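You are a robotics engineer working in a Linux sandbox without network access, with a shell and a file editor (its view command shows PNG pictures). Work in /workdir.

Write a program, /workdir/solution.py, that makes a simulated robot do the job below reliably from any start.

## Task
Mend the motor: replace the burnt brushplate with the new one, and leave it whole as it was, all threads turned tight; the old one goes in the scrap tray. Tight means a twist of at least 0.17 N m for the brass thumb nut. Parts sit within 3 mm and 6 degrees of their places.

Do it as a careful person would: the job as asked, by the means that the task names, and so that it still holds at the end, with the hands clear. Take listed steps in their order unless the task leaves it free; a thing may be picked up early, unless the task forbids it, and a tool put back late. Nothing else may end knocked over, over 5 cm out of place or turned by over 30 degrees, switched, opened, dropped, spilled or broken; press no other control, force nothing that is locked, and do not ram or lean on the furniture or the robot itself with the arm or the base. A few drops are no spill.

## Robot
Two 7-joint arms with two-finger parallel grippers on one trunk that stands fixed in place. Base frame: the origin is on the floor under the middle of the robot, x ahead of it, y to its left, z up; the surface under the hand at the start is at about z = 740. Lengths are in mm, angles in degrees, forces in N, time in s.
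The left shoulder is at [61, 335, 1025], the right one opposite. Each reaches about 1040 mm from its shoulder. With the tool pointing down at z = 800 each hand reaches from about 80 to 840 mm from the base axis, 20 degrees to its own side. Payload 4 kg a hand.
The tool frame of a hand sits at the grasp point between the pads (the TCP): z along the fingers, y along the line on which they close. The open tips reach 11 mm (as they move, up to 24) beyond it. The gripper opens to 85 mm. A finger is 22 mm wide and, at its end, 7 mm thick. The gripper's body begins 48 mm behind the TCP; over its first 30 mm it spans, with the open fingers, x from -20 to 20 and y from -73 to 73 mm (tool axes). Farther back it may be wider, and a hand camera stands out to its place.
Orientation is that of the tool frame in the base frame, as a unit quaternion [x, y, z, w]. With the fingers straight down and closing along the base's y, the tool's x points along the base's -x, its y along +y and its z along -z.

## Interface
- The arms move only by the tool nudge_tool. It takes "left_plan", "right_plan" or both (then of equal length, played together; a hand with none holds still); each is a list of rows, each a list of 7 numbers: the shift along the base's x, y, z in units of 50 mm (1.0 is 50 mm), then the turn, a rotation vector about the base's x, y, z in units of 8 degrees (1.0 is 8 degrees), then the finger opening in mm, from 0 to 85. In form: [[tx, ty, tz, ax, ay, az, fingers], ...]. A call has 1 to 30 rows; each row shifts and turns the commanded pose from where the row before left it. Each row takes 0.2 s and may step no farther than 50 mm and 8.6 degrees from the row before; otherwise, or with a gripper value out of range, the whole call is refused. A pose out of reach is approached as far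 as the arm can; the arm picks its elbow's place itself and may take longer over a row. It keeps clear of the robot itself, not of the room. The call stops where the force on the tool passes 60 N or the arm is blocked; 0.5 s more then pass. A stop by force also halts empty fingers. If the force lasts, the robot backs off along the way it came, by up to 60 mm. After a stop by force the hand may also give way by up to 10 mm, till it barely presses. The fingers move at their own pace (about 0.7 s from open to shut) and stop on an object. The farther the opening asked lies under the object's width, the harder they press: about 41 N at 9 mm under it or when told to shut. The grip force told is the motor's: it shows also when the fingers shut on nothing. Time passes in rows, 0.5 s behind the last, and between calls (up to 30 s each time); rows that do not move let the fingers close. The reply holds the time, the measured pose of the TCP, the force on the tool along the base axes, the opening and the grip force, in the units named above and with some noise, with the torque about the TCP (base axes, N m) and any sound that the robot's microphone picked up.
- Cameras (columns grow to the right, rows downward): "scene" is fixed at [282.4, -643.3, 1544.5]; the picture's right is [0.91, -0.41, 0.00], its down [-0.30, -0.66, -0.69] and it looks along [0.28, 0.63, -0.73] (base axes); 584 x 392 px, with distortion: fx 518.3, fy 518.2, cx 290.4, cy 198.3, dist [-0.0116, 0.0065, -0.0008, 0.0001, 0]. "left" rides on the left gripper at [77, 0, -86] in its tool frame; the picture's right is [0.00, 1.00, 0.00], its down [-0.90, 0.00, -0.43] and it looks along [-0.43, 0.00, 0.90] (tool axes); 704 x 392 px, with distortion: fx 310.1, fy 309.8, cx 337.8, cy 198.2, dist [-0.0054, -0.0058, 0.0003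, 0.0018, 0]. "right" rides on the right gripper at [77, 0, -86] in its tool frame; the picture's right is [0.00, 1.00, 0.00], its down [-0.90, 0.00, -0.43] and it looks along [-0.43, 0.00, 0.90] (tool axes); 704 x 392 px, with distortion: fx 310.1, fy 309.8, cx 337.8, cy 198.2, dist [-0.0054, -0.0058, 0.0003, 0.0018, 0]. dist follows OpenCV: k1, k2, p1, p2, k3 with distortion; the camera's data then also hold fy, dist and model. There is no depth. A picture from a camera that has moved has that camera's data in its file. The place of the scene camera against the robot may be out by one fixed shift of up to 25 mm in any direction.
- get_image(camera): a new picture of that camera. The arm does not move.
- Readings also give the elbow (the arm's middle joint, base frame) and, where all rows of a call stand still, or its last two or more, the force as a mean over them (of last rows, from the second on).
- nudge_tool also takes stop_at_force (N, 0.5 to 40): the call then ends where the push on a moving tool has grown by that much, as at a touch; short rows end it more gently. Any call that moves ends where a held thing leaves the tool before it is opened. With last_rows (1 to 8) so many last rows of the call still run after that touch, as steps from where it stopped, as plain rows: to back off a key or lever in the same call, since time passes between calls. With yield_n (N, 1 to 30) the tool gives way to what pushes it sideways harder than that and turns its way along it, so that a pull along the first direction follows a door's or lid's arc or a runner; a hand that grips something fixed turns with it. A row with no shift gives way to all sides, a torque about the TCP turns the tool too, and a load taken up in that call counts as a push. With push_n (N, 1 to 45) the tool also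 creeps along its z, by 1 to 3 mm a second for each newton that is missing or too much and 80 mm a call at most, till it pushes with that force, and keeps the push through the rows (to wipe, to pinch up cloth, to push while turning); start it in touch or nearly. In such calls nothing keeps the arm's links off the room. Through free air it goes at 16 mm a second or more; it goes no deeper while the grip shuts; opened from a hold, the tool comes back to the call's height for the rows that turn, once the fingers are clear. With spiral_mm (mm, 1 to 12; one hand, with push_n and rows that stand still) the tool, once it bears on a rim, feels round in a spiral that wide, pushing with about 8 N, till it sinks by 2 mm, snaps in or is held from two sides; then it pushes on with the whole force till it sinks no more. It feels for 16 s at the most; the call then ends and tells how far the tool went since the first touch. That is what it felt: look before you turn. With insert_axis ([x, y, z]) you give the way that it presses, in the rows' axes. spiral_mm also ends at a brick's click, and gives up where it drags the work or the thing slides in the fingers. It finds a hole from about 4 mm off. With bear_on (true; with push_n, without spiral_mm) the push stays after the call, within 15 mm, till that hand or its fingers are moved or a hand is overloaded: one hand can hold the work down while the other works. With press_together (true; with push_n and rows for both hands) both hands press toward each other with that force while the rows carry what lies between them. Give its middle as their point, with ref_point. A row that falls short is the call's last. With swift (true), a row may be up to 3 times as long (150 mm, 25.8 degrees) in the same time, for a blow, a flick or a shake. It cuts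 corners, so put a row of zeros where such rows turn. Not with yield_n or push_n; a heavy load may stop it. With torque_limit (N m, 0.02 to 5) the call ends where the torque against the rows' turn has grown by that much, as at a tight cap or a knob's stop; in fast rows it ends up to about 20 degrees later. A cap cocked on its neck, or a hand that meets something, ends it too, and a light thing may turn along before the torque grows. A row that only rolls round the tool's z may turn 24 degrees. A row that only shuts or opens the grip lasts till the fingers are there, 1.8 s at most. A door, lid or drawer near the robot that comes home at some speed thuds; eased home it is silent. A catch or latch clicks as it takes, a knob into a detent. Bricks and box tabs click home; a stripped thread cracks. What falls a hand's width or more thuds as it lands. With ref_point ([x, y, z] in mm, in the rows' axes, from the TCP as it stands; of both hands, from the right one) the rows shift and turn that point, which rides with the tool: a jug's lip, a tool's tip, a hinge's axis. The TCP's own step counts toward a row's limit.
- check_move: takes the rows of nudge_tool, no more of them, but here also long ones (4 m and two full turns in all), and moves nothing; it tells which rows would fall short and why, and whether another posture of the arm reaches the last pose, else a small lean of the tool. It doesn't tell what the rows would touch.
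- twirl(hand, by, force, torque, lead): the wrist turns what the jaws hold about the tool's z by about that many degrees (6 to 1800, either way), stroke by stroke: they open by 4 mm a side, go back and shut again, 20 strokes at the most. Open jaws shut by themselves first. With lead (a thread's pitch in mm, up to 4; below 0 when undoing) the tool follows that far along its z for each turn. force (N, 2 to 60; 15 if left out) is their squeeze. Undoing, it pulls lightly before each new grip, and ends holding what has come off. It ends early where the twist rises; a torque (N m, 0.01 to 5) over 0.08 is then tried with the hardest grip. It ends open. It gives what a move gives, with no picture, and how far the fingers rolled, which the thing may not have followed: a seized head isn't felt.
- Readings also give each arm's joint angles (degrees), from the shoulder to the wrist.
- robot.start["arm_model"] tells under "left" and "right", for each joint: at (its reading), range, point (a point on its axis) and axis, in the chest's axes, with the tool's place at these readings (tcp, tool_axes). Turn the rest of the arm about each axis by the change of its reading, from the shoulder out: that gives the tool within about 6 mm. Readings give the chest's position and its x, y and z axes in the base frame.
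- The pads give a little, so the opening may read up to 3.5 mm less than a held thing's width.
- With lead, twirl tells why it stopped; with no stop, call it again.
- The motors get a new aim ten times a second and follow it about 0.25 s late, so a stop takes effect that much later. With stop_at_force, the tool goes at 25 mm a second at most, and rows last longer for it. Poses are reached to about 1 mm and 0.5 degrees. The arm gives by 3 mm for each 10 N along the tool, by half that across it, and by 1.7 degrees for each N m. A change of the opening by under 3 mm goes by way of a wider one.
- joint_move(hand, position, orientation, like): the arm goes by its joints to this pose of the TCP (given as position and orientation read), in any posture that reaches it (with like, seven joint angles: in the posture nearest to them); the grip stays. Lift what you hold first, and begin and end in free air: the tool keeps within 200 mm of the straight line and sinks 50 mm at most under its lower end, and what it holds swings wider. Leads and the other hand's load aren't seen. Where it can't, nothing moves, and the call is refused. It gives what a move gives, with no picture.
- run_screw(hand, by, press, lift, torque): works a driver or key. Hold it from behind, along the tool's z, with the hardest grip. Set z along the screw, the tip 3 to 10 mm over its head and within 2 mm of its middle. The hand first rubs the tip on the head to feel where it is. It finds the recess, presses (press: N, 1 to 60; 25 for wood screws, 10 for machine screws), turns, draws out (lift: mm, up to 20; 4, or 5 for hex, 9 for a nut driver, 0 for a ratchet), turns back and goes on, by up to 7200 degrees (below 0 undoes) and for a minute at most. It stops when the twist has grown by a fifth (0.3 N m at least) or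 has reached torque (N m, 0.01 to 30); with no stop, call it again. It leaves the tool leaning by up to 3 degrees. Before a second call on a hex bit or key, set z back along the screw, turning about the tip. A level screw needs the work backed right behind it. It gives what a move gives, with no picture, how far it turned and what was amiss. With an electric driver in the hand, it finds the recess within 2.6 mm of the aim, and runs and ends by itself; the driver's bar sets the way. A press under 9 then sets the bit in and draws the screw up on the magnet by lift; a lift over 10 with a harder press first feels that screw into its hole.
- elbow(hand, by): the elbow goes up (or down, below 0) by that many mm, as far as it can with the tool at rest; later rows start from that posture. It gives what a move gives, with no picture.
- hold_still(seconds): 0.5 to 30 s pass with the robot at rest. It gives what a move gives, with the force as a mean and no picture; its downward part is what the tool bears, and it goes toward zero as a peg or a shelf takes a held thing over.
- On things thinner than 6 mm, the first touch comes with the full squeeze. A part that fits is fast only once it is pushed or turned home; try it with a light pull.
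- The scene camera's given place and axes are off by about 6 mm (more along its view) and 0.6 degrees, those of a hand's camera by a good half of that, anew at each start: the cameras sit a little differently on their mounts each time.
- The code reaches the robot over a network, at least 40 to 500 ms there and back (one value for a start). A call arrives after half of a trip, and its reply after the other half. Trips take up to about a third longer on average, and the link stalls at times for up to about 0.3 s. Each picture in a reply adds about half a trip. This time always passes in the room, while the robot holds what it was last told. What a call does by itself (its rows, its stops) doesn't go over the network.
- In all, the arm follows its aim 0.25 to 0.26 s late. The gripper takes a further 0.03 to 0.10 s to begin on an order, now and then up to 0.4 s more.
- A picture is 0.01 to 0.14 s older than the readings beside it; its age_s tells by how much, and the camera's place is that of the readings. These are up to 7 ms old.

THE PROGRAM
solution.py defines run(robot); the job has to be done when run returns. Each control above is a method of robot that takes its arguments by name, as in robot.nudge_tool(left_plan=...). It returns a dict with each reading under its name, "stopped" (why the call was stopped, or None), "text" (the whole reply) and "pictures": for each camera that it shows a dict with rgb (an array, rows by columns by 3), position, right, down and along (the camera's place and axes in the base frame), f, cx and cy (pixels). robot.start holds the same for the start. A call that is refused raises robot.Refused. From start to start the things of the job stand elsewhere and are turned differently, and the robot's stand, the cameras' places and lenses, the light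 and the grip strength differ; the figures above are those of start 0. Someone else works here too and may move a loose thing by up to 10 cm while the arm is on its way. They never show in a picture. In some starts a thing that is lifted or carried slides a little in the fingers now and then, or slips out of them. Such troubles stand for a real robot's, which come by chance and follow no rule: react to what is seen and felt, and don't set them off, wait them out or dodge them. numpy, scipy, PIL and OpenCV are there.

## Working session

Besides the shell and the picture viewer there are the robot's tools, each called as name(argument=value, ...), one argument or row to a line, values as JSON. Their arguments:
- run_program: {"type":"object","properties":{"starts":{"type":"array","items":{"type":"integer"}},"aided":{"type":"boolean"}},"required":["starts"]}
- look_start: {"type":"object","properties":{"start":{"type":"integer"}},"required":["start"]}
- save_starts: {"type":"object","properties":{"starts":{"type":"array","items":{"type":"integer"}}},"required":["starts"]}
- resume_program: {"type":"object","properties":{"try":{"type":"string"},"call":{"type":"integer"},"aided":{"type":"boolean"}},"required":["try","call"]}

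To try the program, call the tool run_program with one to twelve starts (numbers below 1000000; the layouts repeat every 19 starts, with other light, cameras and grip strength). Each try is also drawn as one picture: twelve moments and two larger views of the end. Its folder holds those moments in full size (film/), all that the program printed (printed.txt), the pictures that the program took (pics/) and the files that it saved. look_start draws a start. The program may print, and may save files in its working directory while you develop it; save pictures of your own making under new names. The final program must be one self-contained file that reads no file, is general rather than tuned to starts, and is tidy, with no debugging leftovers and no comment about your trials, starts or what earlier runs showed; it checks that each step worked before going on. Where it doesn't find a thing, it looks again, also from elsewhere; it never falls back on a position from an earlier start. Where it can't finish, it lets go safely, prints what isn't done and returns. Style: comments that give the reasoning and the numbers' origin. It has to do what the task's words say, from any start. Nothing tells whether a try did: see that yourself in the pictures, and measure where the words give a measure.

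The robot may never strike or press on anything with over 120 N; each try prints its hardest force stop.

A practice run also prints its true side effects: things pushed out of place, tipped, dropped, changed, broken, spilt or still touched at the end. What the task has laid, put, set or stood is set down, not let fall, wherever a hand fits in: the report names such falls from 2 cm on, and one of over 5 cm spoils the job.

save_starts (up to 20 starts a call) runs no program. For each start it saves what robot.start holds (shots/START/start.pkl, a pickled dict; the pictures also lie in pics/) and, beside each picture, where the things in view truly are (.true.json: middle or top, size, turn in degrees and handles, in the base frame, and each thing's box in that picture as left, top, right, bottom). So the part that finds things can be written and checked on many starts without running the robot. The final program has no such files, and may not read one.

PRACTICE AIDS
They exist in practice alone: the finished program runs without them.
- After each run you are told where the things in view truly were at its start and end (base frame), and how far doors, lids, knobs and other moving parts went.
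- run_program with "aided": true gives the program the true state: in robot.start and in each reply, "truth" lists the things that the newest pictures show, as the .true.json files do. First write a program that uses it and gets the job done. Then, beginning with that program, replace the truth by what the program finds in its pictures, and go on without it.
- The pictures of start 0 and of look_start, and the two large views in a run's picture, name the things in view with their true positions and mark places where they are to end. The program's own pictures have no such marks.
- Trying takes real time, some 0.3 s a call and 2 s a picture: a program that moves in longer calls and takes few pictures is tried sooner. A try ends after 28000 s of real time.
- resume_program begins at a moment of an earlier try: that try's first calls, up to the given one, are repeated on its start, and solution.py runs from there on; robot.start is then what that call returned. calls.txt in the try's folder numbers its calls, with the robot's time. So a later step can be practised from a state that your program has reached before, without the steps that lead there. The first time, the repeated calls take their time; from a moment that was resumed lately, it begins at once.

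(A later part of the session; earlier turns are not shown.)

```bash
cd /workdir && cat src/vision.py src/parts.py
```

```text
# ------------------------------------------------------------------------- vision

class Pose:
    """A frame: a part's has its origin in the middle of its underside."""

    def __init__(self, origin, turn=None, yaw=0.0):
        self.origin = np.array(origin, float)
        self.turn = Rotation.from_euler('z', yaw, degrees=True) if turn is None else turn

    def __call__(self, points):
        return self.turn.apply(points) + self.origin

    def __mul__(self, other):
        return Pose(self(other.origin), self.turn * other.turn)

    def inverse(self):
        return Pose(-self.turn.inv().apply(self.origin), self.turn.inv())

    def nudged(self, step):
        """Shifted (mm) and turned about its origin (degrees), along the base's axes."""
        return Pose(self.origin + step[:3], Rotation.from_rotvec(step[3:], degrees=True) * self.turn)

    @property
    def axis(self):
        return self.turn.apply([0, 0, 1])

    @property
    def tilt(self):
        return float(np.degrees(np.arccos(np.clip(self.axis[2], -1, 1))))

    @property
    def yaw(self):
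        return float(wrap(bearing(self.turn.apply([0, 1, 0])) - 90))


class Shape:
    """A part as the edges that it shows: upright cylinders (x, y, radius, bottom, top),
    which also hide what is behind them, holes (x, y, radius, z) and straight lines."""

    def __init__(self, drums, holes=(), lines=()):
        self.drums, self.holes, self.lines = list(drums), list(holes), list(lines)
        self.radius = max(np.hypot(x, y) + r for x, y, r, _, _ in self.drums)
        self.height = max([drum[4] for drum in self.drums] + [end[2] for line in self.lines for end in line])

    def edges(self, eye):
        """Points and directions of the edges that an eye (in the part's frame) can see."""
        points, directions = [], []
        circles = self.holes + [(x, y, r, z) for x, y, r, *ends in self.drums for z in ends]
        for x, y, r, z in circles:
            a = np.linspace(0, 2 * np.pi, int(20 + 1.6 * r), endpoint=False)
            points.append(np.column_stack([x + r * np.cos(a), y + r * np.sin(a), z + 0 * a]))
            directions.append(np.column_stack([-np.sin(a), np.cos(a), 0 * a]))
        lines = list(self.lines)
        for x, y, r, bottom, top in self.drums:
            aside = np.degrees(np.arccos(min(1.0, r / flat_distance(eye, (x, y)))))
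            for sign in (-1, 1):
                limb = r * heading(bearing(eye - [x, y, 0]) + sign * aside) + [x, y, 0]
                lines.append((limb + up(bottom), limb + up(top)))
        for a, b in np.array(lines, float):
            count = int(np.linalg.norm(b - a) / 2.5)
            points.append(a + np.outer((np.arange(count) + 0.5) / max(count, 1), b - a))
            directions.append(np.tile((b - a) / np.linalg.norm(b - a), (count, 1)))
        points, directions = np.vstack(points), np.vstack(directions)
        seen = ~self.hides(points, eye)
        return points[seen], directions[seen]

    def hides(self, points, eye, margin=-0.3):
        """Which points have one of the cylinders between them and the eye."""
        hidden = np.zeros(len(points), bool)
        ray = eye - points
        rise = np.where(np.abs(ray[:, 2]) < 1e-6, 1e-6, ray[:, 2])
        for x, y, r, bottom, top in self.drums:
            ends = np.sort([(z - points[:, 2]) / rise for z in (bottom - margin, top + margin)], axis=0)
            first, last = np.clip(ends, 0, 1)
            out = points[:, :2] - [x, y]
            nearest = np.clip(-(out * ray[:, :2]).sum(1) / (ray[:, :2] ** 2).sum(1), first, last)
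            hidden |= (last > first) & (np.hypot(*(out + nearest[:, None] * ray[:, :2]).T) < r + margin)
        return hidden


def best_fit(fits):
    """Of (pose, support) pairs, the one with the most support."""
    return max(fits, key=lambda found: found[1], default=(None, 0.0))


def sample(image, pixels):
    pixels = pixels.astype(np.float32)
    return cv2.remap(image, pixels[..., 0], pixels[..., 1], cv2.INTER_LINEAR)


def camera_axes(picture):
    return np.array([picture[key] for key in ('right', 'down', 'along')], float)


def tool_by_camera(picture):
    """The tool frame that a hand camera's given place implies (mount data from the manual)."""
    axes = np.array([[0, -0.903, -0.43], [1, 0, 0], [0, -0.43, 0.903]]) @ camera_axes(picture)
    return Pose(picture['position'] - np.array([77, 0, -86]) @ axes, Rotation.from_matrix(axes.T))


class View:
    """A picture with its camera. For a hand camera, `gap` is the finger opening, `shift` takes
    the given place into the frame of the arm's readings, and `fix` corrects the mount: place
    (mm) and axes (degrees), along the camera's own axes."""

    def __init__(self, picture, gap=None, shift=np.zeros(3), fix=np.zeros(6)):
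        self.source, self.picture = picture, dict(picture, position=picture['position'] + shift)
        self.given = camera_axes(picture)
        self.correct(fix)
        rgb = np.asarray(picture['rgb'], np.float32)
        # The grey table fills most of the upper half: it gives the white balance.
        upper = rgb[:len(rgb) * 3 // 5].reshape(-1, 3)
        upper = upper[upper.sum(1) >= np.percentile(upper.sum(1), 40)]
        self.colour = cv2.GaussianBlur(rgb / np.median(upper, axis=0), (0, 0), 0.7)
        self.slopes = [cv2.Sobel(self.colour, cv2.CV_32F, dx, 1 - dx, scale=1 / 8) for dx in (1, 0)]
        self.usable = np.zeros(rgb.shape[:2], np.uint8)
        self.usable[3:-3, 3:-3] = 1
        if gap is not None:
            self.blank_fingers(gap)

    def correct(self, fix):
        self.eye = self.picture['position'] + fix[:3] @ self.given
        self.axes = Rotation.from_rotvec(fix[3:], degrees=True).as_matrix() @ self.given

    def project(self, points):
        p = self.picture
        q = (points - self.eye) @ self.axes.T
        depth = np.maximum(q[..., 2], 1.0)
        x, y = np.clip(q[..., 0] / depth, -2, 2), np.clip(q[..., 1] / depth, -2, 2)
        k1, k2, p1, p2, k3 = p.get('dist', np.zeros(5))
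        r2 = x * x + y * y
        radial = 1 + r2 * (k1 + r2 * (k2 + r2 * k3))
        u = x * radial + 2 * p1 * x * y + p2 * (r2 + 2 * x * x)
        v = y * radial + 2 * p2 * x * y + p1 * (r2 + 2 * y * y)
        return np.stack([p['f'] * u + p['cx'], p.get('fy', p['f']) * v + p['cy']], axis=-1)

    def blank_fingers(self, gap):
        """Each finger is a pad (22 mm wide, 7 thick) on a linkage that widens upwards."""
        self.tool = tool_by_camera(self.picture)
        tip, inner = tip_reach(gap), gap / 2
        pad = [(x, y, z) for x in (-11.5, 11.5) for y, z in
               ((inner, tip), (inner + 8, tip), (inner, tip - 60), (inner + 16, tip - 20), (inner + 16, tip - 60))]
        link = [(x, y, z) for x in (-16, 16) for y, z in
                ((inner + 3, tip - 38), (inner + 27, tip - 40), (inner + 3, -60), (70, -48), (70, -70))]
        for side in (-1, 1):
            for corners in (pad, link):
                pixels = self.project(self.tool(np.array(corners) * [1, side, 1]))
                hull = cv2.convexHull(np.round(pixels).astype(np.int32))
                cv2.fillConvexPoly(self.usable, hull, 0)
                cv2.polylines(self.usable, [hull], True, 0, 5)

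    def shows(self, pixels):
        return sample(self.usable, pixels) > 0

    def outline(self, shape, pose, others=()):
        """A shape's visible edge points: in its own frame, as pixels, and their normals."""
        points, directions = shape.edges(pose.inverse()(self.eye))
        pixels = self.project(pose(points))
        along = self.project(pose(points + 0.1 * directions)) - pixels
        normals = along[:, ::-1] * [1, -1] / np.maximum(np.hypot(*along.T), 1e-9)[:, None]
        seen = self.shows(pixels[None])[0]
        for other, place in others:
            back = place.inverse()
            seen &= ~other.hides(back(pose(points)), back(self.eye), margin=1.0)
        return points[seen], pixels[seen], normals[seen]

    def colours(self, points):
        """Colours at the points that the picture shows."""
        pixels = self.project(np.reshape(points, (1, -1, 3)))
        return sample(self.colour, pixels)[self.shows(pixels)]

    def plan(self, centre, span, cell=1.0):
        """A square of the level plane through `centre`: its points, their colours, and which show."""
        steps = np.arange(-span, span + cell / 2, cell)
        points = np.stack([*np.meshgrid(steps, steps, indexing='ij'), np.zeros((len(steps),) * 2)], -1) + centre
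        pixels = self.project(points)
        return points, sample(self.colour, pixels), self.shows(pixels)

    def snap(self, pixels, normals, reach):
        """For each point the offset along its normal to the best edge, and its weight."""
        offsets = np.arange(-reach - 1, reach + 1.01, 0.5)
        sx, sy = (sample(slope, pixels[:, None] + offsets[:, None] * normals[:, None]) for slope in self.slopes)
        across = ((sx * normals[:, :1, None] + sy * normals[:, 1:, None]) ** 2).mean(-1)
        square = (across / ((sx * sx + sy * sy).mean(-1) + 1e-12))[:, 1:-1]    # 1 where the edge runs as expected
        before, here, after = np.sqrt([across[:, :-2], across[:, 1:-1], across[:, 2:]])
        merit = np.sqrt(here) * square * ((here >= before) & (here > after)) * np.exp(-(offsets[1:-1] / reach) ** 2)
        best = np.arange(len(pixels)), merit.argmax(1)
        bend = np.minimum(before[best] - 2 * here[best] + after[best], -1e-9)
        offset = offsets[1:-1][best[1]] + np.clip(0.25 * (before[best] - after[best]) / bend, -0.5, 0.5)
        clear = np.clip((here[best] - FAINT) / (CLEAR - FAINT), 0, 1)
        return offset, (merit[best] > 0) * clear * np.clip((square[best] - 0.6) / 0.3, 0, 1)

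    def fit(self, shape, pose, slack, others=(), reaches=(5, 3, 2, 2)):
        """Moves a pose till the shape's edges lie on the picture's. `slack` tells how far it is
        likely to be off: x, y, z in mm, then the turns about them in degrees. Returns the pose
        and the share of edge points that were found within a pixel."""
        slack, step = np.array(slack, float), np.zeros(6)
        for reach in (*reaches, 0):
            now = pose.nudged(step * slack)
            points, pixels, normals = self.outline(shape, now, others)
            if len(points) < 25:
                return now, 0.0
            offset, weight = self.snap(pixels, normals, reach or 2)
            if not reach:
                return now, float(np.mean(np.sqrt(weight) * (np.abs(offset) < 1.0)))
            # Points far from their edge may have caught another one, so they count less.
            weight = np.sqrt(weight / (1 + (offset / (0.3 * reach)) ** 2))
            moved = [self.project(pose.nudged((step + 0.01 * k) * slack)(points)) - pixels for k in np.eye(6)]
            slopes = (np.array(moved) * normals).sum(-1).T * weight[:, None] / 0.01
            step = step + np.linalg.solve(slopes.T @ slopes + np.eye(6), slopes.T @ (offset * weight) - step)

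    def circles(self, centre, span, radius, count=6):
        """Places near `centre` where a level circle of this radius shows best."""
        points, colour, shown = self.plan(centre, span + radius + 3)
        colour = cv2.GaussianBlur(colour, (0, 0), 0.8)
        gx, gy = np.gradient(colour, axis=(0, 1))
        xx, yy, xy = (gx * gx).mean(-1), (gy * gy).mean(-1), (gx * gy).mean(-1)
        scale = cv2.erode(shown.astype(np.uint8), np.ones((5, 5))) / (xx + yy + (2 * FAINT) ** 2)
        x, y = np.mgrid[(slice(-int(radius) - 3, int(radius) + 4),) * 2]
        ring, twice = np.exp(-(np.hypot(x, y) - radius) ** 2 / 1.5), 2 * np.arctan2(y, x)
        score = (cv2.filter2D(((xx - yy) * scale).astype(np.float32), -1, ring * np.cos(twice))
                 + cv2.filter2D((2 * xy * scale).astype(np.float32), -1, ring * np.sin(twice))) / ring.sum()
        peaks = ((score == cv2.dilate(score, np.ones((7, 7)))) & (score > 0.15)
                 & (np.linalg.norm(points - centre, axis=-1) <= span))
        return points[peaks][np.argsort(-score[peaks])[:count]]

    def patches(self, centre, span, tint, least, cell=2.0, bridge=3):
        """Points of each patch of a colour, of at least that many square mm, on a level plane.
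        Gaps of less than `bridge` cells count as part of it."""
        points, colour, shown = self.plan(centre, span, cell)
        mask = (has_tint(colour, tint) & shown).astype(np.uint8)
        mask = cv2.morphologyEx(mask, cv2.MORPH_CLOSE, np.ones((bridge, bridge)))
        count, labels, stats, _ = cv2.connectedComponentsWithStats(mask)
        return [points[labels == k] for k in range(1, count) if stats[k, cv2.CC_STAT_AREA] * cell ** 2 >= least]


FAINT, CLEAR = 0.006, 0.035     # colour slopes (table greys a pixel) of its mottling and of a clear edge

# Ranges of red/green, blue/green and brightness, the table being (1, 1, 1).
TINTS = {'red': ((2.1, 99), (0.55, 1.6), (0.15, 9)), 'orange': ((1.42, 2.1), (0, 0.82), (0.2, 9)),
         'brass': ((1.02, 1.47), (0, 0.66), (0.12, 9)), 'blue': ((0, 0.82), (1.14, 9), (0.12, 9)),
         'cream': ((0.95, 1.15), (0.78, 1.02), (0.95, 9)), 'grey': ((0.85, 1.15), (0.86, 1.22), (0.4, 9)),
         'black': ((0.7, 1.5), (0.6, 1.4), (0, 0.48)), 'glare': ((0.8, 1.3), (0, 1.2), (1.15, 9)),
         'pink': ((1.28, 99), (0.76, 1.6), (0.15, 9))}


def has_tint(colour, tint):
    green = np.maximum(colour[..., 1], 1e-3)
    measures = colour[..., 0] / green, colour[..., 2] / green, colour.mean(-1)
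    return np.all([(low <= m) & (m <= high) for m, (low, high) in zip(measures, TINTS[tint])], axis=0)
# -------------------------------------------------------------------------- parts
# Sizes were measured in the hand camera's pictures and by touch. Each part's own frame is
# as it sits in the motor: the studs on y, the plate's red block on -x.

STUDS = (-38.0, 38.0)
BOSS_TOP, NUT_TOP = 110.6, 123.0        # over the table
PITCH, THREAD = 1.0, 6.0                # a nut has six turns to go


def rectangle(direction, inner, outer, half_width, z):
    out, side = heading(direction), half_width * heading(direction + 90)
    corners = [r * out + s * side + up(z) for r, s in ((inner, -1), (outer, -1), (outer, 1), (inner, 1))]
    return list(zip(corners, corners[1:] + corners[:1]))


def ring_points(radius, z):
    return np.array([radius * heading(a) + up(z) for a in range(0, 360, 15)])


NUT = Shape([(0, 0, 7.0, 1.2, 15), (0, 0, 12.2, 15, 26)], [(0, 0, 3.18, 26), (0, 0, 3.18, 0)])
COVER = Shape([(0, 0, 50.45, 0, 24.7), (0, 0, 17.7, 24.7, 38.6)], [(0, y, 3.5, 24.7) for y in STUDS])
DISC = Shape([(0, 0, 31, 0, 1.4), (0, 0, 9.9, 1.4, 10)], [(0, 0, 5.8, 10)])
PLATE = Shape([(0, 0, 44.2, 0, 3.0)], [(0, 0, 15, 3.0)] + [(0, y, 3.4, 3.0) for y in STUDS],
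              [line for a in (45, 135, 225, 315) for line in rectangle(a, 17.9, 33.7, 5.95, 15.2)]
              + rectangle(180, 31.9, 41.7, 7.75, 12.1))
BODY = Shape([(0, 0, 50, 0, 72)])


class Part:
    """What all loose parts share. The class attributes of each kind are:
    rim (radius and height of its plainest circle), face (points of its main colour), tints,
    width (between the pads), opening (to get round it), hold (TCP over its underside),
    grips (yaws of the hand against its own), seat (its underside over the table, in the
    motor), entry (how far over its seat it meets the studs or the shaft), yaw_slack (0 if
    it is round) and least_support (the share of its edges that a true find shows)."""

    def __init__(self, name, pose, home=None):
        self.name, self.pose, self.home = name, pose, home
        self.held = None        # its pose in the tool frame while it is held
        self.lost = False       # if so, its pose is only where to begin looking
        self.fell = False       # it slipped out, and has not been set down since

    @property
    def clearance(self):
        """How far the open hand draws back from the grip to be 6 mm clear of it."""
        return self.shape.height + tip_reach(self.opening) + 6 - self.hold

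    def coloured(self, view, pose):
        colours = view.colours(pose(self.face))
        return len(colours) >= 8 and np.any([has_tint(colours, tint) for tint in self.tints], axis=0).mean() > 0.45

    def guesses(self, view, origin):
        """Poses at this place, with the yaws that the picture suggests."""
        return [Pose(origin, yaw=self.pose.yaw)]

    def settle(self, view, guess, others):
        """Fits a guess that rests on its level. A camera may be off by 10 mm along its view, so
        the height is left free, and then put right along the line of sight."""
        pose, support = view.fit(self.shape, guess, [3, 3, 2, 0, 0, 10 if guess.tilt else self.yaw_slack], others)
        sunk, ray = guess.origin[2] - pose.origin[2], pose(up(self.rim[1])) - view.eye
        return pose.nudged([*ray * sunk / ray[2], 0, 0, 0]), support - 0.01 * abs(sunk)

    def search(self, view, near, span, others=()):
        """(pose, support) of each such part that rests on the level of `near`, within `span` of it."""
        radius, z = self.rim
        finds = []
        for centre in view.circles(near + up(z), span, radius):
            if not self.coloured(view, Pose(centre - up(z))):
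                continue
            level = best_fit(self.settle(view, guess, others) for guess in self.guesses(view, centre - up(z)))
            # It may lean on something, but only a clearly better fit tells so.
            pose, support = view.fit(self.shape, level[0], [3, 3, 3, 8, 8, self.yaw_slack], others, (7, 5, 3, 2, 2))
            finds.append((pose, support - 0.1) if pose.tilt > 4 and support - 0.1 > level[1] else level)
        return [found for found in finds if found[1] >= self.least_support]

    def seated(self, view):
        """Its home pose if the picture shows it sitting there, else None."""
        pose, support = view.fit(self.shape, self.home, [2, 2, 3, 0, 0, 0], reaches=(3, 2, 2))
        shift = pose.origin - self.home.origin
        sits = support > 0.45 and np.hypot(*shift[:2]) < 2.0 and abs(shift[2]) < 2.0
        return self.home if sits and self.coloured(view, self.home) else None

    def is_home(self):
        askew = self.yaw_slack and abs(wrap(self.pose.yaw - self.home.yaw)) > 6
        return np.linalg.norm(self.pose.origin - self.home.origin) < 2.5 and self.pose.tilt < 4 and not askew


class Nut(Part):
    shape, rim, face, tints = NUT, (12.25, 26), ring_points(8, 26), ('brass', 'glare')
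    width, opening, hold, grips = 24.5, 38.0, 36.0, range(0, 360, 30)
    seat, entry, yaw_slack, least_support = 97.0, 10.0, 0, 0.5
    head = up(20.5)     # the middle of its knurled head
    # How it can come to rest after a fall, as tilt and height of its origin: on the edges of
    # both shank and head, on the head's side, or upside down.
    fallen = ((70.5, 6.6), (90.0, 12.2), (180.0, 26.0))

    def fit_fallen(self, view, patch, others):
        """The fallen pose for a brass patch. Its edges are dull, so its silhouette counts as much."""
        middle = patch.mean(0)
        around, _, shown = view.plan(middle, 40)
        around, ray = around[shown], view.eye - middle

        def covered(pose, points):
            return points[NUT.hides(pose.inverse()(points), pose.inverse()(view.eye), margin=0.0)]

        def overlap(pose):
            both = len(covered(pose, patch))
            return both / (len(covered(pose, around)) + len(patch) - both)

        guesses = []
        for tilt, z in self.fallen:
            for yaw in range(0, 360, 12 if tilt < 180 else 360):
                turn = Rotation.from_euler('ZY', [yaw, tilt], degrees=True)
                pose = Pose(at_height(middle + ray * 11 / ray[2] - turn.apply(up(17)), middle[2] + z), turn)
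                guesses.append(Pose(pose.origin + middle - np.vstack([covered(pose, around), middle]).mean(0), turn))
        fits = [self.settle(view, guess, others) for guess in sorted(guesses, key=overlap)[-5:]]
        return best_fit((pose, (support + overlap(pose)) / 2) for pose, support in fits)

    def search(self, view, near, span, others=()):
        # Streaks of glare, up to 8 mm wide, cross a lying nut.
        patches = view.patches(near, span + 40, 'brass', 250, cell=1.0, bridge=9)
        fallen = [self.fit_fallen(view, patch, others) for patch in patches if np.ptp(patch, axis=0).max() < 70]
        return super().search(view, near, span, others) + [found for found in fallen if found[1] > 0.55]

    @property
    def raised(self):
        return self.pose.origin[2] - self.home.origin[2]

    def put_on_stud(self, raised):
        self.pose = Pose(self.home(up(np.clip(raised, 0, THREAD))))

    def on_stud(self):
        return flat_distance(self.pose.origin, self.home.origin) < 4 and self.raised < THREAD + 2 and self.pose.tilt < 10


class Cover(Part):
    shape, rim, face, tints = COVER, (50.45, 24.7), ring_points(30, 24.7), ('grey',)
    # Held by the boss, the fingers square to the studs: both holes then stay in view.
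    width, opening, hold, grips = 36.0, 54.0, 49.0, (-90, 90)
    seat, entry, yaw_slack, least_support = 72.0, 14.0, 4, 0.45

    def guesses(self, view, origin):
        """The two holes are the darkest places on their circle."""
        yaws = self.pose.yaw + np.arange(-90, 90, 1.5)
        holes = np.array([[origin + y * heading(a + 90) + up(24.7) for y in STUDS] for a in yaws])
        pixels = view.project(holes)
        dark = np.where(view.shows(pixels), sample(view.colour, pixels).mean(-1), 0.8).sum(1)
        return [Pose(origin, yaw=yaws[cv2.blur(dark[:, None], (1, 3)).argmin()])]


class Disc(Part):
    shape, rim, face, tints = DISC, (31.0, 1.4), ring_points(22, 1.4), ('cream',)
    width, opening, hold, grips = 20.0, 36.0, 26.5, (-90, 90)
    seat, entry, yaw_slack, least_support = 90.0, 17.0, 0, 0.5


class Plate(Part):
    shape, rim, face, tints = PLATE, (44.2, 3.0), ring_points(40.5, 3.0), ('orange',)
    # Held by the outer faces of two opposite brush holders.
    width, opening, hold, grips = 68.0, 80.0, 21.2, (-135, -45, 45, 135)
    seat, entry, yaw_slack, least_support = 75.0, 32.0, 5, 0.45

    def guesses(self, view, origin):
        """The red block is the reddest place on its circle."""
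        yaws = np.arange(0, 360, 3.0)
        block = np.array([[origin - 36 * heading(a + b) + up(12) for b in (-9, -3, 3, 9)] for a in yaws])
        red, green, blue = np.moveaxis(sample(view.colour, view.project(block)), -1, 0)
        redness = np.minimum(red / np.maximum(green, 0.02), 2.6) * (blue > 0.7 * green)
        return [Pose(origin, yaw=yaws[redness.sum(1).argmax()] + turn) for turn in (-5, 0, 5)]

    def marked(self, view, pose):
        """Whether the red block shows where this pose has it."""
        return has_tint(view.colours(pose(ring_points(2.5, 12) - [36, 0, 0])), 'pink').sum() > 12

    def seated(self, view):
        return super().seated(view) if self.marked(view, self.home) else None


class BurntPlate(Plate):
    """Black on the black motor, it shows there by little but its red block."""
    tints, least_support = ('black',), 0.25

    def search(self, view, near, span, others=()):
        return [(pose, support) for pose, support in super().search(view, near, span, others)
                if support > 0.7 or self.marked(view, pose)]

    def seated(self, view):
        ways = (self.home * Pose([0, 0, 0], yaw=turn) for turn in (0, 180))
        return next((way for way in ways if self.coloured(view, way) and self.marked(view, way)), None)
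```

```bash
cd /workdir && sed -n 1,430p src/job.py
```

```text
# ---------------------------------------------------------------------------- job

TRAVEL = 170.0      # TCP over the table: any held part then passes 6 mm or more over the motor
TRAY_FLOOR, TRAY_HALF = 4.0, 70.0
LEAFLET = 120.0     # the leaflet stands at least this far behind the motor's middle, and leans back
# The bare motor as upright blocks (x, y, half length, half width, corner radius, top): its
# body, the studs with the shaft, the base and the bracket behind.
MOTOR_BLOCKS = ((0, 0, 0, 0, 50, 88), (0, 0, 0, 38, 4, 108), (12, 0, 63, 70, 0, 7), (57, 0, 8, 62, 0, 68))
FALLEN = 35.0       # a nut tilted by more has tipped over: it does so from 19 degrees on


class Job:
    def __init__(self, robot):
        self.robot = robot
        self.arms = [Arm(robot, 'left'), Arm(robot, 'right')]
        self.table = 740.0      # as the task gives it; a touch on the motor refines it
        self.views = [arm.view(robot.start['pictures'][arm.name]) for arm in self.arms]
        self.scene = View(robot.start['pictures']['scene'])
        self.active = self.worker = self.motor = self.tray = None
        self.parts, self.bad_spots = [], []

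    # ---- getting about

    def use(self, arm):
        """Only one arm is over the work at a time; the other waits high at its own side."""
        if self.active is not arm:
            self.stand_back(self.other(arm))
            self.active = arm
        return arm

    def other(self, arm):
        return self.arms[arm is self.arms[0]]

    def aside(self, arm):
        return np.array([380.0, 400.0 * arm.side, self.table + 330])

    def stand_back(self, arm):
        if np.linalg.norm(arm.aim - self.aside(arm)) > 10:
            self.travel(arm, self.aside(arm), arm.easy_yaw(self.aside(arm)), 85.0)

    def rise(self, arm):
        """Up to travel height, ending upright and in the usual posture."""
        if not arm.stuck and (arm.aim[2] < self.table + TRAVEL - 2 or np.abs(arm.angles[1:]).max() > 5):
            arm.go(arm.within_reach(at_height(arm.aim, max(arm.aim[2], self.table + TRAVEL))), arm.yaw, step=30)
        if arm.is_contorted():
            # A move by the joints swings wide, so it has to begin above the leaflet's top.
            for number in range(4):
                arm.adopt_reading()
                # If it does not get straight up, it has more freedom out at its own side.
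                outwards = number and arm.aim[2] > self.table + TRAVEL - 10
                goal = self.aside(arm) if outwards else at_height(arm.aim, self.aside(arm)[2])
                easier = arm.yaw + 0.3 * arm.side * arm.read('joint angles')[6]
                arm.play(arm.line(arm.within_reach(goal), easier, step=30))
                if arm.position[2] > self.aside(arm)[2] - 30:
                    return arm.unwind()
            raise Trouble(f'the {arm.name} arm cannot rise')

    def travel(self, arm, point, yaw, opening=None):
        """To travel height over a point."""
        self.rise(arm)
        arm.go(arm.within_reach(at_height(point, max(point[2], self.table + TRAVEL))), yaw, opening=opening)

    def approach(self, arm, point, yaw, opening=None):
        """To a point below travel height: directly if that is a small move, else from above."""
        if flat_distance(arm.aim, point) > 25 or abs(yaw - arm.yaw) > 15:
            self.travel(arm, point, yaw, opening)
        if np.linalg.norm(arm.aim - point) > 2 or abs(yaw - arm.yaw) > 1 or opening != arm.opening:
            arm.go(point, yaw, opening=opening, step=30)

    def look(self, arm):
        self.views = self.views[-9:] + [arm.look()]
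        return self.views[-1]

    def reaches(self, arm, point, height=75.0):
        return arm.spare_reach(at_height(point, self.table + height)) >= 0

    def arm_for(self, point):
        """The working arm if it can look at and handle a thing there, else the nearer one."""
        if self.reaches(self.worker, point):
            return self.worker
        return max(self.arms, key=lambda arm: arm.spare_reach(at_height(point, self.table + 75)))

    def over_motor(self, point):
        return flat_distance(point, self.motor.origin) < 52

    def cramp(self, part, tcp, angles, opening=None):
        """How badly the hand would crowd the things about this part; 0 with 10 mm to spare all round."""
        half = (opening or part.opening) / 2
        # The hand as balls (x, y, z, radius): fingers, linkage, body and camera, then the wrist.
        balls = np.array([(x, side * y, z, r) for side in (-1, 1) for x, y, z, r in (
            (0, half + 3, 11, 10), (0, half + 14, -22, 17), (0, 48, -63, 22), (0, 18, -63, 22), (77, 22, -100, 32))]
            + [(0, 0, -100, 38), (0, 0, -140, 44), (0, 0, -185, 48), (0, 0, -240, 55)])
        into_motor = self.motor.inverse()
        centres, radii = (into_motor * Pose(tcp, attitude(*angles)))(balls[:, :3]), balls[:, 3]
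        blocks = list(MOTOR_BLOCKS)
        for other in self.parts:
            if other is not part and not other.lost:
                x, y, z = into_motor(other.pose(up(other.shape.height / 2)))
                blocks.append((x, y, 0, 0, other.shape.radius, z + other.shape.height / 2))
        gaps = [0.9 * (LEAFLET + 0.45 * centres[:, 2] - centres[:, 0])]
        for x, y, half_x, half_y, radius, top in blocks:
            aside = np.linalg.norm(np.maximum(np.abs(centres[:, :2] - [x, y]) - [half_x, half_y], 0), axis=1) - radius
            gaps.append(np.hypot(np.maximum(aside, 0), np.maximum(centres[:, 2] - top, 0)))
        return float(np.linalg.norm(np.maximum(10 - (np.array(gaps) - radii), 0)))

    def choose_yaw(self, arm, part, tcp, yaws):
        """Of the headings that the wrist can take, the one with room, with the camera on the
        robot's side (no glare from there), and with little turning."""
        yaws = [y for y in (arm.unwound(yaw, tcp) for yaw in yaws) if y is not None]
        if not yaws:
            raise Trouble(f'the wrist cannot turn to the {part.name}')
        return min(yaws, key=lambda yaw: 0.05 * abs(wrap(yaw)) + 0.01 * abs(yaw - arm.yaw) + (
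            0 if self.over_motor(tcp) else 2 * self.cramp(part, tcp, [yaw])))

    def feel_height(self, arm, point):
        """The height of a surface that is expected at this point, by a touch with shut fingers."""
        tcp = point + up(tip_reach(0))
        arm.go(tcp + up(18), opening=0.0)
        arm.rest(3)
        if not arm.feel(tcp - up(12), 3.0, step=1.5):
            raise Trouble(f'nothing was felt at {np.round(point)}')
        height = arm.position[2] - tip_reach(0)
        arm.go(arm.aim + up(18))
        return height

    # ---- finding the motor

    def find_nut_pair(self, view, near, span):
        """Two brass rings on the motor's top, as far apart as its studs: right one first."""
        probe = Nut('nut', Pose(near))
        nuts = [view.fit(NUT, Pose(centre - up(NUT.height)), [3, 3, 5, 0, 0, 0])
                for centre in view.circles(at_height(near, self.table + NUT_TOP), span, NUT.radius, count=10)
                if probe.coloured(view, Pose(centre - up(NUT.height)))]
        return best_fit(((a, b), first + second) for a, first in nuts for b, second in nuts
                        if min(first, second) > 0.55 and b.origin[1] > a.origin[1]
                        and abs(flat_distance(a.origin, b.origin) - 2 * STUDS[1]) < 9)[0]

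    def find_motor(self):
        """Its blue base is looked for in the first pictures, the nearest patch first, since the
        leaflet behind shows blue too. A closer look for the two nuts decides."""
        middle = np.array([600, 0, self.table + 6])
        places = sorted((patch.mean(0) for view in self.views + [self.scene]
                         for patch in view.patches(middle, 400, 'blue', 700)), key=lambda place: place[0])
        places += [np.array([x, y, self.table]) for x in (560, 680) for y in (0, 170, -170)]
        tried = []
        for place in places:
            if any(flat_distance(place, other) < 60 for other in tried):
                continue
            tried.append(place)
            arm = self.use(max(self.arms, key=lambda a: a.spare_reach(at_height(place, self.table + TRAVEL))))
            # High enough to pass over the leaflet, which is 265 mm tall.
            lookout = arm.within_reach(at_height(place, self.table + 290) - [40, 0, 0])
            self.travel(arm, lookout, arm.easy_yaw(lookout), 85.0)
            pair = self.find_nut_pair(self.look(arm), place, 140)
            if pair:
                right, left = (nut.origin for nut in pair)
                self.motor = Pose(at_height((right + left) / 2, self.table), yaw=bearing(left - right) - 90)
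                self.list_parts()
                return
        raise Trouble('the motor was not found')

    def list_parts(self):
        """The motor's parts are in their seats; the pictures so far may show the new plate and the tray."""
        def in_motor(kind, name, y=0.0):
            home = self.motor * Pose([0, y, kind.seat])
            return kind(name, home, home)

        self.nuts = [in_motor(Nut, name, y) for name, y in zip(('right nut', 'left nut'), STUDS)]
        self.cover, self.disc = in_motor(Cover, 'cover'), in_motor(Disc, 'insulating disc')
        self.old, self.new = in_motor(BurntPlate, 'burnt brushplate'), in_motor(Plate, 'new brushplate')
        self.parts = [*self.nuts, self.cover, self.disc, self.old, self.new]
        found = best_fit(found for view in self.views
                         for found in self.new.search(view, self.motor.origin, 450, [(BODY, self.motor)]))[0]
        self.new.pose, self.new.lost = found or Pose(self.motor.origin - [120, 0, 0]), found is None
        for view in self.views:
            self.note_tray(view, self.motor.origin, 450)

    def choose_worker(self):
        """One arm does all the work on the motor. It has to reach both studs, and is best the one
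        that also reaches the tray and the new plate, so that these need no handing over."""
        def merit(arm):
            spare = min(arm.spare_reach(self.motor([0, y, TRAVEL])) for y in STUDS)
            things = sum(self.reaches(arm, pose.origin, 100) for pose in (self.tray, self.new.pose) if pose)
            return min(spare, 10), things, spare

        return max(self.arms, key=merit)

    def measure_motor(self):
        """Looks at the two nuts from all sides, which calibrates the camera and places the studs,
        and touches the cover's boss for the height."""
        arm = self.worker = self.use(self.choose_worker())
        self.rise(arm)
        views, sightings, middles = [], [], []
        for height, turn in [(215, 0)] + [(165, turn) for turn in (0, 90, 180, 270, 225, 135, 45)]:
            point = arm.within_reach(self.motor(up(height)))
            arm.go(point, arm.unwound(arm.side * turn, point) if turn else arm.easy_yaw(point), opening=85.0)
            view = self.look(arm)
            pair = self.find_nut_pair(view, self.motor.origin, 60)
            if pair:
                views.append(view)
                sightings.append(view.project(np.array([nut(up(NUT.height)) for nut in pair])))
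                middles.append((pair[0].origin + pair[1].origin) / 2)
            if len(views) == 5:
                break
        else:
            raise Trouble('the nuts were not seen from all sides')
        middle = np.mean(middles, axis=0)
        self.table = self.feel_height(arm, at_height(middle, self.table + BOSS_TOP)) - BOSS_TOP
        marks = np.array([[0, y, NUT_TOP] for y in STUDS])
        self.motor = arm.calibrate(views, sightings, marks, Pose(at_height(middle, self.table), yaw=self.motor.yaw))
        self.list_parts()

    # ---- finding loose things

    def note_tray(self, view, near, span):
        """Takes the tray's place from a red square of its size that shows whole."""
        for patch in view.patches(at_height(near, self.table + 16), span, 'red', 5000):
            centre, sides, turn = cv2.minAreaRect(patch[:, :2].astype(np.float32))
            if min(sides) > 2 * TRAY_HALF - 3 and max(sides) < 2 * TRAY_HALF + 22:
                self.tray = Pose([*centre, self.table + TRAY_FLOOR], yaw=turn)
                return True
        return False

    def off_tray_middle(self, point):
        return np.abs(self.tray.inverse()(point)[:2]).max()

    def glimpse(self, view, part, near, span):
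        """The part's pose, if the picture shows it within `span` of `near`: in its seat, on the
        table, in the tray or caught on top of the motor."""
        seated = flat_distance(near, part.home.origin) < span and part.seated(view)
        if seated:
            return seated

        def plausible(pose):
            """The other nut may be on this line of sight, and the leaflet shows pictures of more."""
            ray = pose(Nut.head) - view.eye
            return not isinstance(part, Nut) or pose.origin[0] < self.motor.origin[0] + LEAFLET and all(
                np.linalg.norm(np.cross(ray, nut.pose(Nut.head) - view.eye)) > 16 * np.linalg.norm(ray)
                for nut in self.nuts if nut is not part and not nut.lost)

        def search(*where):
            return [found for found in part.search(view, *where) if plausible(found[0])]

        finds = search(at_height(near, self.table), span, [(BODY, self.motor)])
        if flat_distance(near, self.tray.origin) < span + TRAY_HALF:
            finds = [found for found in finds if self.off_tray_middle(found[0].origin) > TRAY_HALF]
            finds += search(self.tray.origin, TRAY_HALF)
        if not finds and flat_distance(near, self.motor.origin) < span + 45:
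            finds = [found for z in np.arange(0, part.entry + 5, 4.5)
                     for found in search(self.motor(up(part.seat + z)), 50)]
        return best_fit(finds)[0]

    def confirm(self, arm, part, span):
        """Takes the part's pose from a picture that should show it. Glare or the fingers may
        spoil one, so the hand turns for up to two more."""
        turn = 70 * np.sign(np.mean(arm.yaw_range(arm.aim)) - arm.yaw)
        for number in range(3):
            if number:
                self.travel(arm, arm.aim, arm.yaw + turn, 85.0)
            found = self.glimpse(self.look(arm), part, part.pose.origin, span)
            if found:
                part.pose = found
                return
        part.lost = True
        raise Trouble(f'the {part.name} is not seen where it should be')

    def lookouts(self, near):
        """Pictures, and what they look at: the last known place, then all over the bench."""
        grid = [self.motor.origin + [x, y, 0] for x in (-190, 0) for y in (-290, -130, 130, 290)]
        for place in [near] + sorted(grid, key=lambda place: flat_distance(place, near)):
            arm = self.use(self.arm_for(place))
            point = arm.within_reach(at_height(place, self.table + 235) - [25, 0, 0])
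            self.travel(arm, point, arm.easy_yaw(point), 85.0)
            yield self.look(arm), place

    def hunt(self, part):
        for view, place in self.lookouts(part.pose.origin):
            self.note_tray(view, place, 260)
            found = self.glimpse(view, part, place, 260)
            if found:
                part.pose, part.lost = found, False
                return
        raise Trouble(f'the {part.name} was not found')

    def find_missing(self):
        if self.tray is None and not any(self.note_tray(*sight, 260) for sight in self.lookouts(self.motor.origin)):
            raise Trouble('the scrap tray was not found')
        for part in self.parts:
            if part.lost:
                self.hunt(part)

    def calibrate_on(self, arm, part):
        """The helping arm's camera is calibrated on the first part that it has to take."""
        radius, z = part.rim
        marks = np.array([[0, -radius, z], [0, radius, z]])
        point = arm.within_reach(part.pose.origin + up(TRAVEL - 15))
        self.travel(arm, point, arm.easy_yaw(point), 85.0)
        views, sightings = [], []
        for turn in (0, 110, 220):
            arm.go(point, arm.easy_yaw(point) + arm.side * turn)
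            self.confirm(arm, part, 25)
            view = self.views[-1]
            views.append(view)
            sightings.append(view.project(view.fit(part.shape, part.pose, [2, 2, 6, 0, 0, part.yaw_slack / 2])[0](marks)))
        part.pose = arm.calibrate(views, sightings, marks, part.pose)

    def free_spots(self, part, arms):
        """Bare places on the table in front of the motor that these arms reach, the best first."""
        radius = part.shape.radius
        things = [(other.pose.origin, other.shape.radius) for other in self.parts if other is not part]
        things += [(self.motor.origin, 75), (self.tray.origin, 1.35 * TRAY_HALF)] + [(spot, 20) for spot in self.bad_spots]
        rated = []
        for x in range(-250, -59, 10):
            for y in range(-240, 241, 10):
                spot = self.motor.origin + [x, y, 0]
                room = min(flat_distance(spot, place) - size - radius for place, size in things)
                if room > 25 and all(self.reaches(arm, spot, TRAVEL) for arm in arms):
                    # Room for the open fingers matters most, then a short way.
                    rated.append((np.hypot(x, y) - 4 * min(room, 55), x, y))
        spots = [self.motor.origin + [x, y, 0] for _, x, y in sorted(rated)]
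        arm = self.active
        for aside in (None, 200, -200):
            if aside:       # past the held part
                point = arm.within_reach(self.motor.origin + [-150, aside, 260])
                self.travel(arm, point, arm.easy_yaw(point))
                self.look(arm)
            yield from (spot for spot in spots if self.is_bare(spot, radius + 12))
        raise Trouble(f'there is no free place for the {part.name}')

    def is_bare(self, spot, radius):
        """By the newest picture that shows the place: plain grey, without edges."""
        for view in reversed(self.views):
            points, colour, shown = view.plan(spot, radius, 3.0)
            inside = np.linalg.norm(points - spot, axis=-1) <= radius
            raised = self.motor(up(50))     # the body, lifted to the nuts' top, stands for the whole motor
            if shown[inside].all() and not BODY.hides(points[inside] - raised, view.eye - raised, 5.0).any():
                slope = np.hypot(*np.gradient(colour.mean(-1)))[inside]
                return has_tint(colour[inside], 'grey').mean() > 0.98 and slope.max() < 0.05
        return False

    # ---- handling

    def sight(self, arm, part, onward=None):
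        """Brings the hand over the part, turned for the grip, and measures it from there.
        Returns the yaw for the grip, one from which the wrist can also turn to `onward`."""
        grips = [g for g in part.grips if onward is None or arm.unwound(onward.yaw + g, onward.origin) is not None]
        for _ in range(4):
            before = part.pose
            yaw = self.choose_yaw(arm, part, before(up(part.hold)), [before.yaw + g for g in grips])
            point = before.origin + up(part.shape.height + 50)
            if self.cramp(part, point, [yaw], 85.0):
                point[2] = max(point[2], self.table + NUT_TOP + 20)
            self.approach(arm, arm.within_reach(point), yaw, 85.0)
            self.confirm(arm, part, 2 * part.shape.radius)
            turn = wrap(part.pose.yaw - before.yaw)
            if flat_distance(part.pose.origin, before.origin) < 8 and abs(turn) < 10:
                if abs(arm.yaw - yaw) > 15:
                    self.approach(arm, arm.within_reach(point), yaw, 85.0)
                return yaw + turn
        raise Trouble(f'the {part.name} does not lie still')

    def grip_point(self, part):
        tcp = part.pose(up(part.hold))
        if isinstance(part, Nut) and self.over_motor(tcp):
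            # The fingertips sweep across the cover's boss, and have to stay over it.
            tcp[2] = max(tcp[2], self.table + BOSS_TOP + 3 + tip_reach(part.width))
        if isinstance(part, Plate) and self.off_tray_middle(tcp) < TRAY_HALF:
            # The open fingers stand 3 mm out beyond a plate, so they keep off the tray's wall.
            off = self.tray.inverse()(tcp) * [1, 1, 0]
            tcp -= self.tray.turn.apply(np.clip(off - np.clip(off, -15, 15), -3.5, 3.5))
        return tcp

    def note_grip(self, arm, part):
        if abs(arm.gap - part.width + 0.5) > 3.0:
            raise Trouble(f'the fingers shut to {arm.gap:.0f} mm on the {part.name}')
        part.held = Pose(arm.position, arm.orientation).inverse() * part.pose
        part.held.origin[1] = 0.0       # the fingers centre it
        arm.load = part

    def close_on(self, arm, part, tcp, angles):
        """Goes down round the part, along the fingers, and shuts them on it."""
        above = tcp - attitude(*angles).apply(up(part.clearance))
        if not self.over_motor(tcp) and self.cramp(part, tcp, angles):
            arm.go(at_height(above, arm.aim[2]), *angles, part.opening)
            if arm.feel(above, 6.0, step=5.0):
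                raise Trouble(f'there is no room for the hand at the {part.name}')
        arm.go(above, *angles, part.opening, step=20)
        arm.rest(2)
        if arm.feel(tcp, 6.0, step=4.0):
            if arm.position[2] > tcp[2] + 4:
                raise Trouble(f'the fingers met something on the way down to the {part.name}')
            arm.go(arm.aim + up(2))
        arm.rest(1, opening=0.0)
        arm.rest(2)
        self.note_grip(arm, part)

    def grip(self, arm, part, yaw):
        """The usual grip: from above, the fingers along the part's axis."""
        lean = Rotation.from_rotvec(np.cross(up(1), part.pose.axis))
        self.close_on(arm, part, self.grip_point(part), angles_near(lean * attitude(yaw), yaw))

    def holds(self, arm, part):
        return arm.gap > part.width - 4 and arm.read('grip_force') > 10

    def check_hold(self, arm, part):
        if not self.holds(arm, part):
            raise Trouble(f'the {part.name} has slipped out of the fingers')

    def lift(self, arm, part):
        """Straight up, slowly till the part is off the studs or the table."""
        free = self.table + (part.seat + part.entry + 4 if self.over_motor(arm.aim) else 14)
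        way = free - arm.carried(part).origin[2]
        if way > 0 and arm.feel(arm.aim + up(way), 20.0, step=4.0):
            raise Trouble(f'the {part.name} does not come up')
        self.check_hold(arm, part)
        self.rise(arm)
        self.check_hold(arm, part)

    def take(self, arm, part, onward=None):
        self.use(arm)
        if not arm.calibrated:
            self.calibrate_on(arm, part)
        for _ in range(6):
            yaw = self.sight(arm, part, onward)
            if not self.is_awkward(part, yaw):
                self.grip(arm, part, yaw)
                return self.lift(arm, part)
            self.take_aslant(arm, part)
            self.stand_up(arm, part)
        raise Trouble(f'the {part.name} does not stay upright')
```

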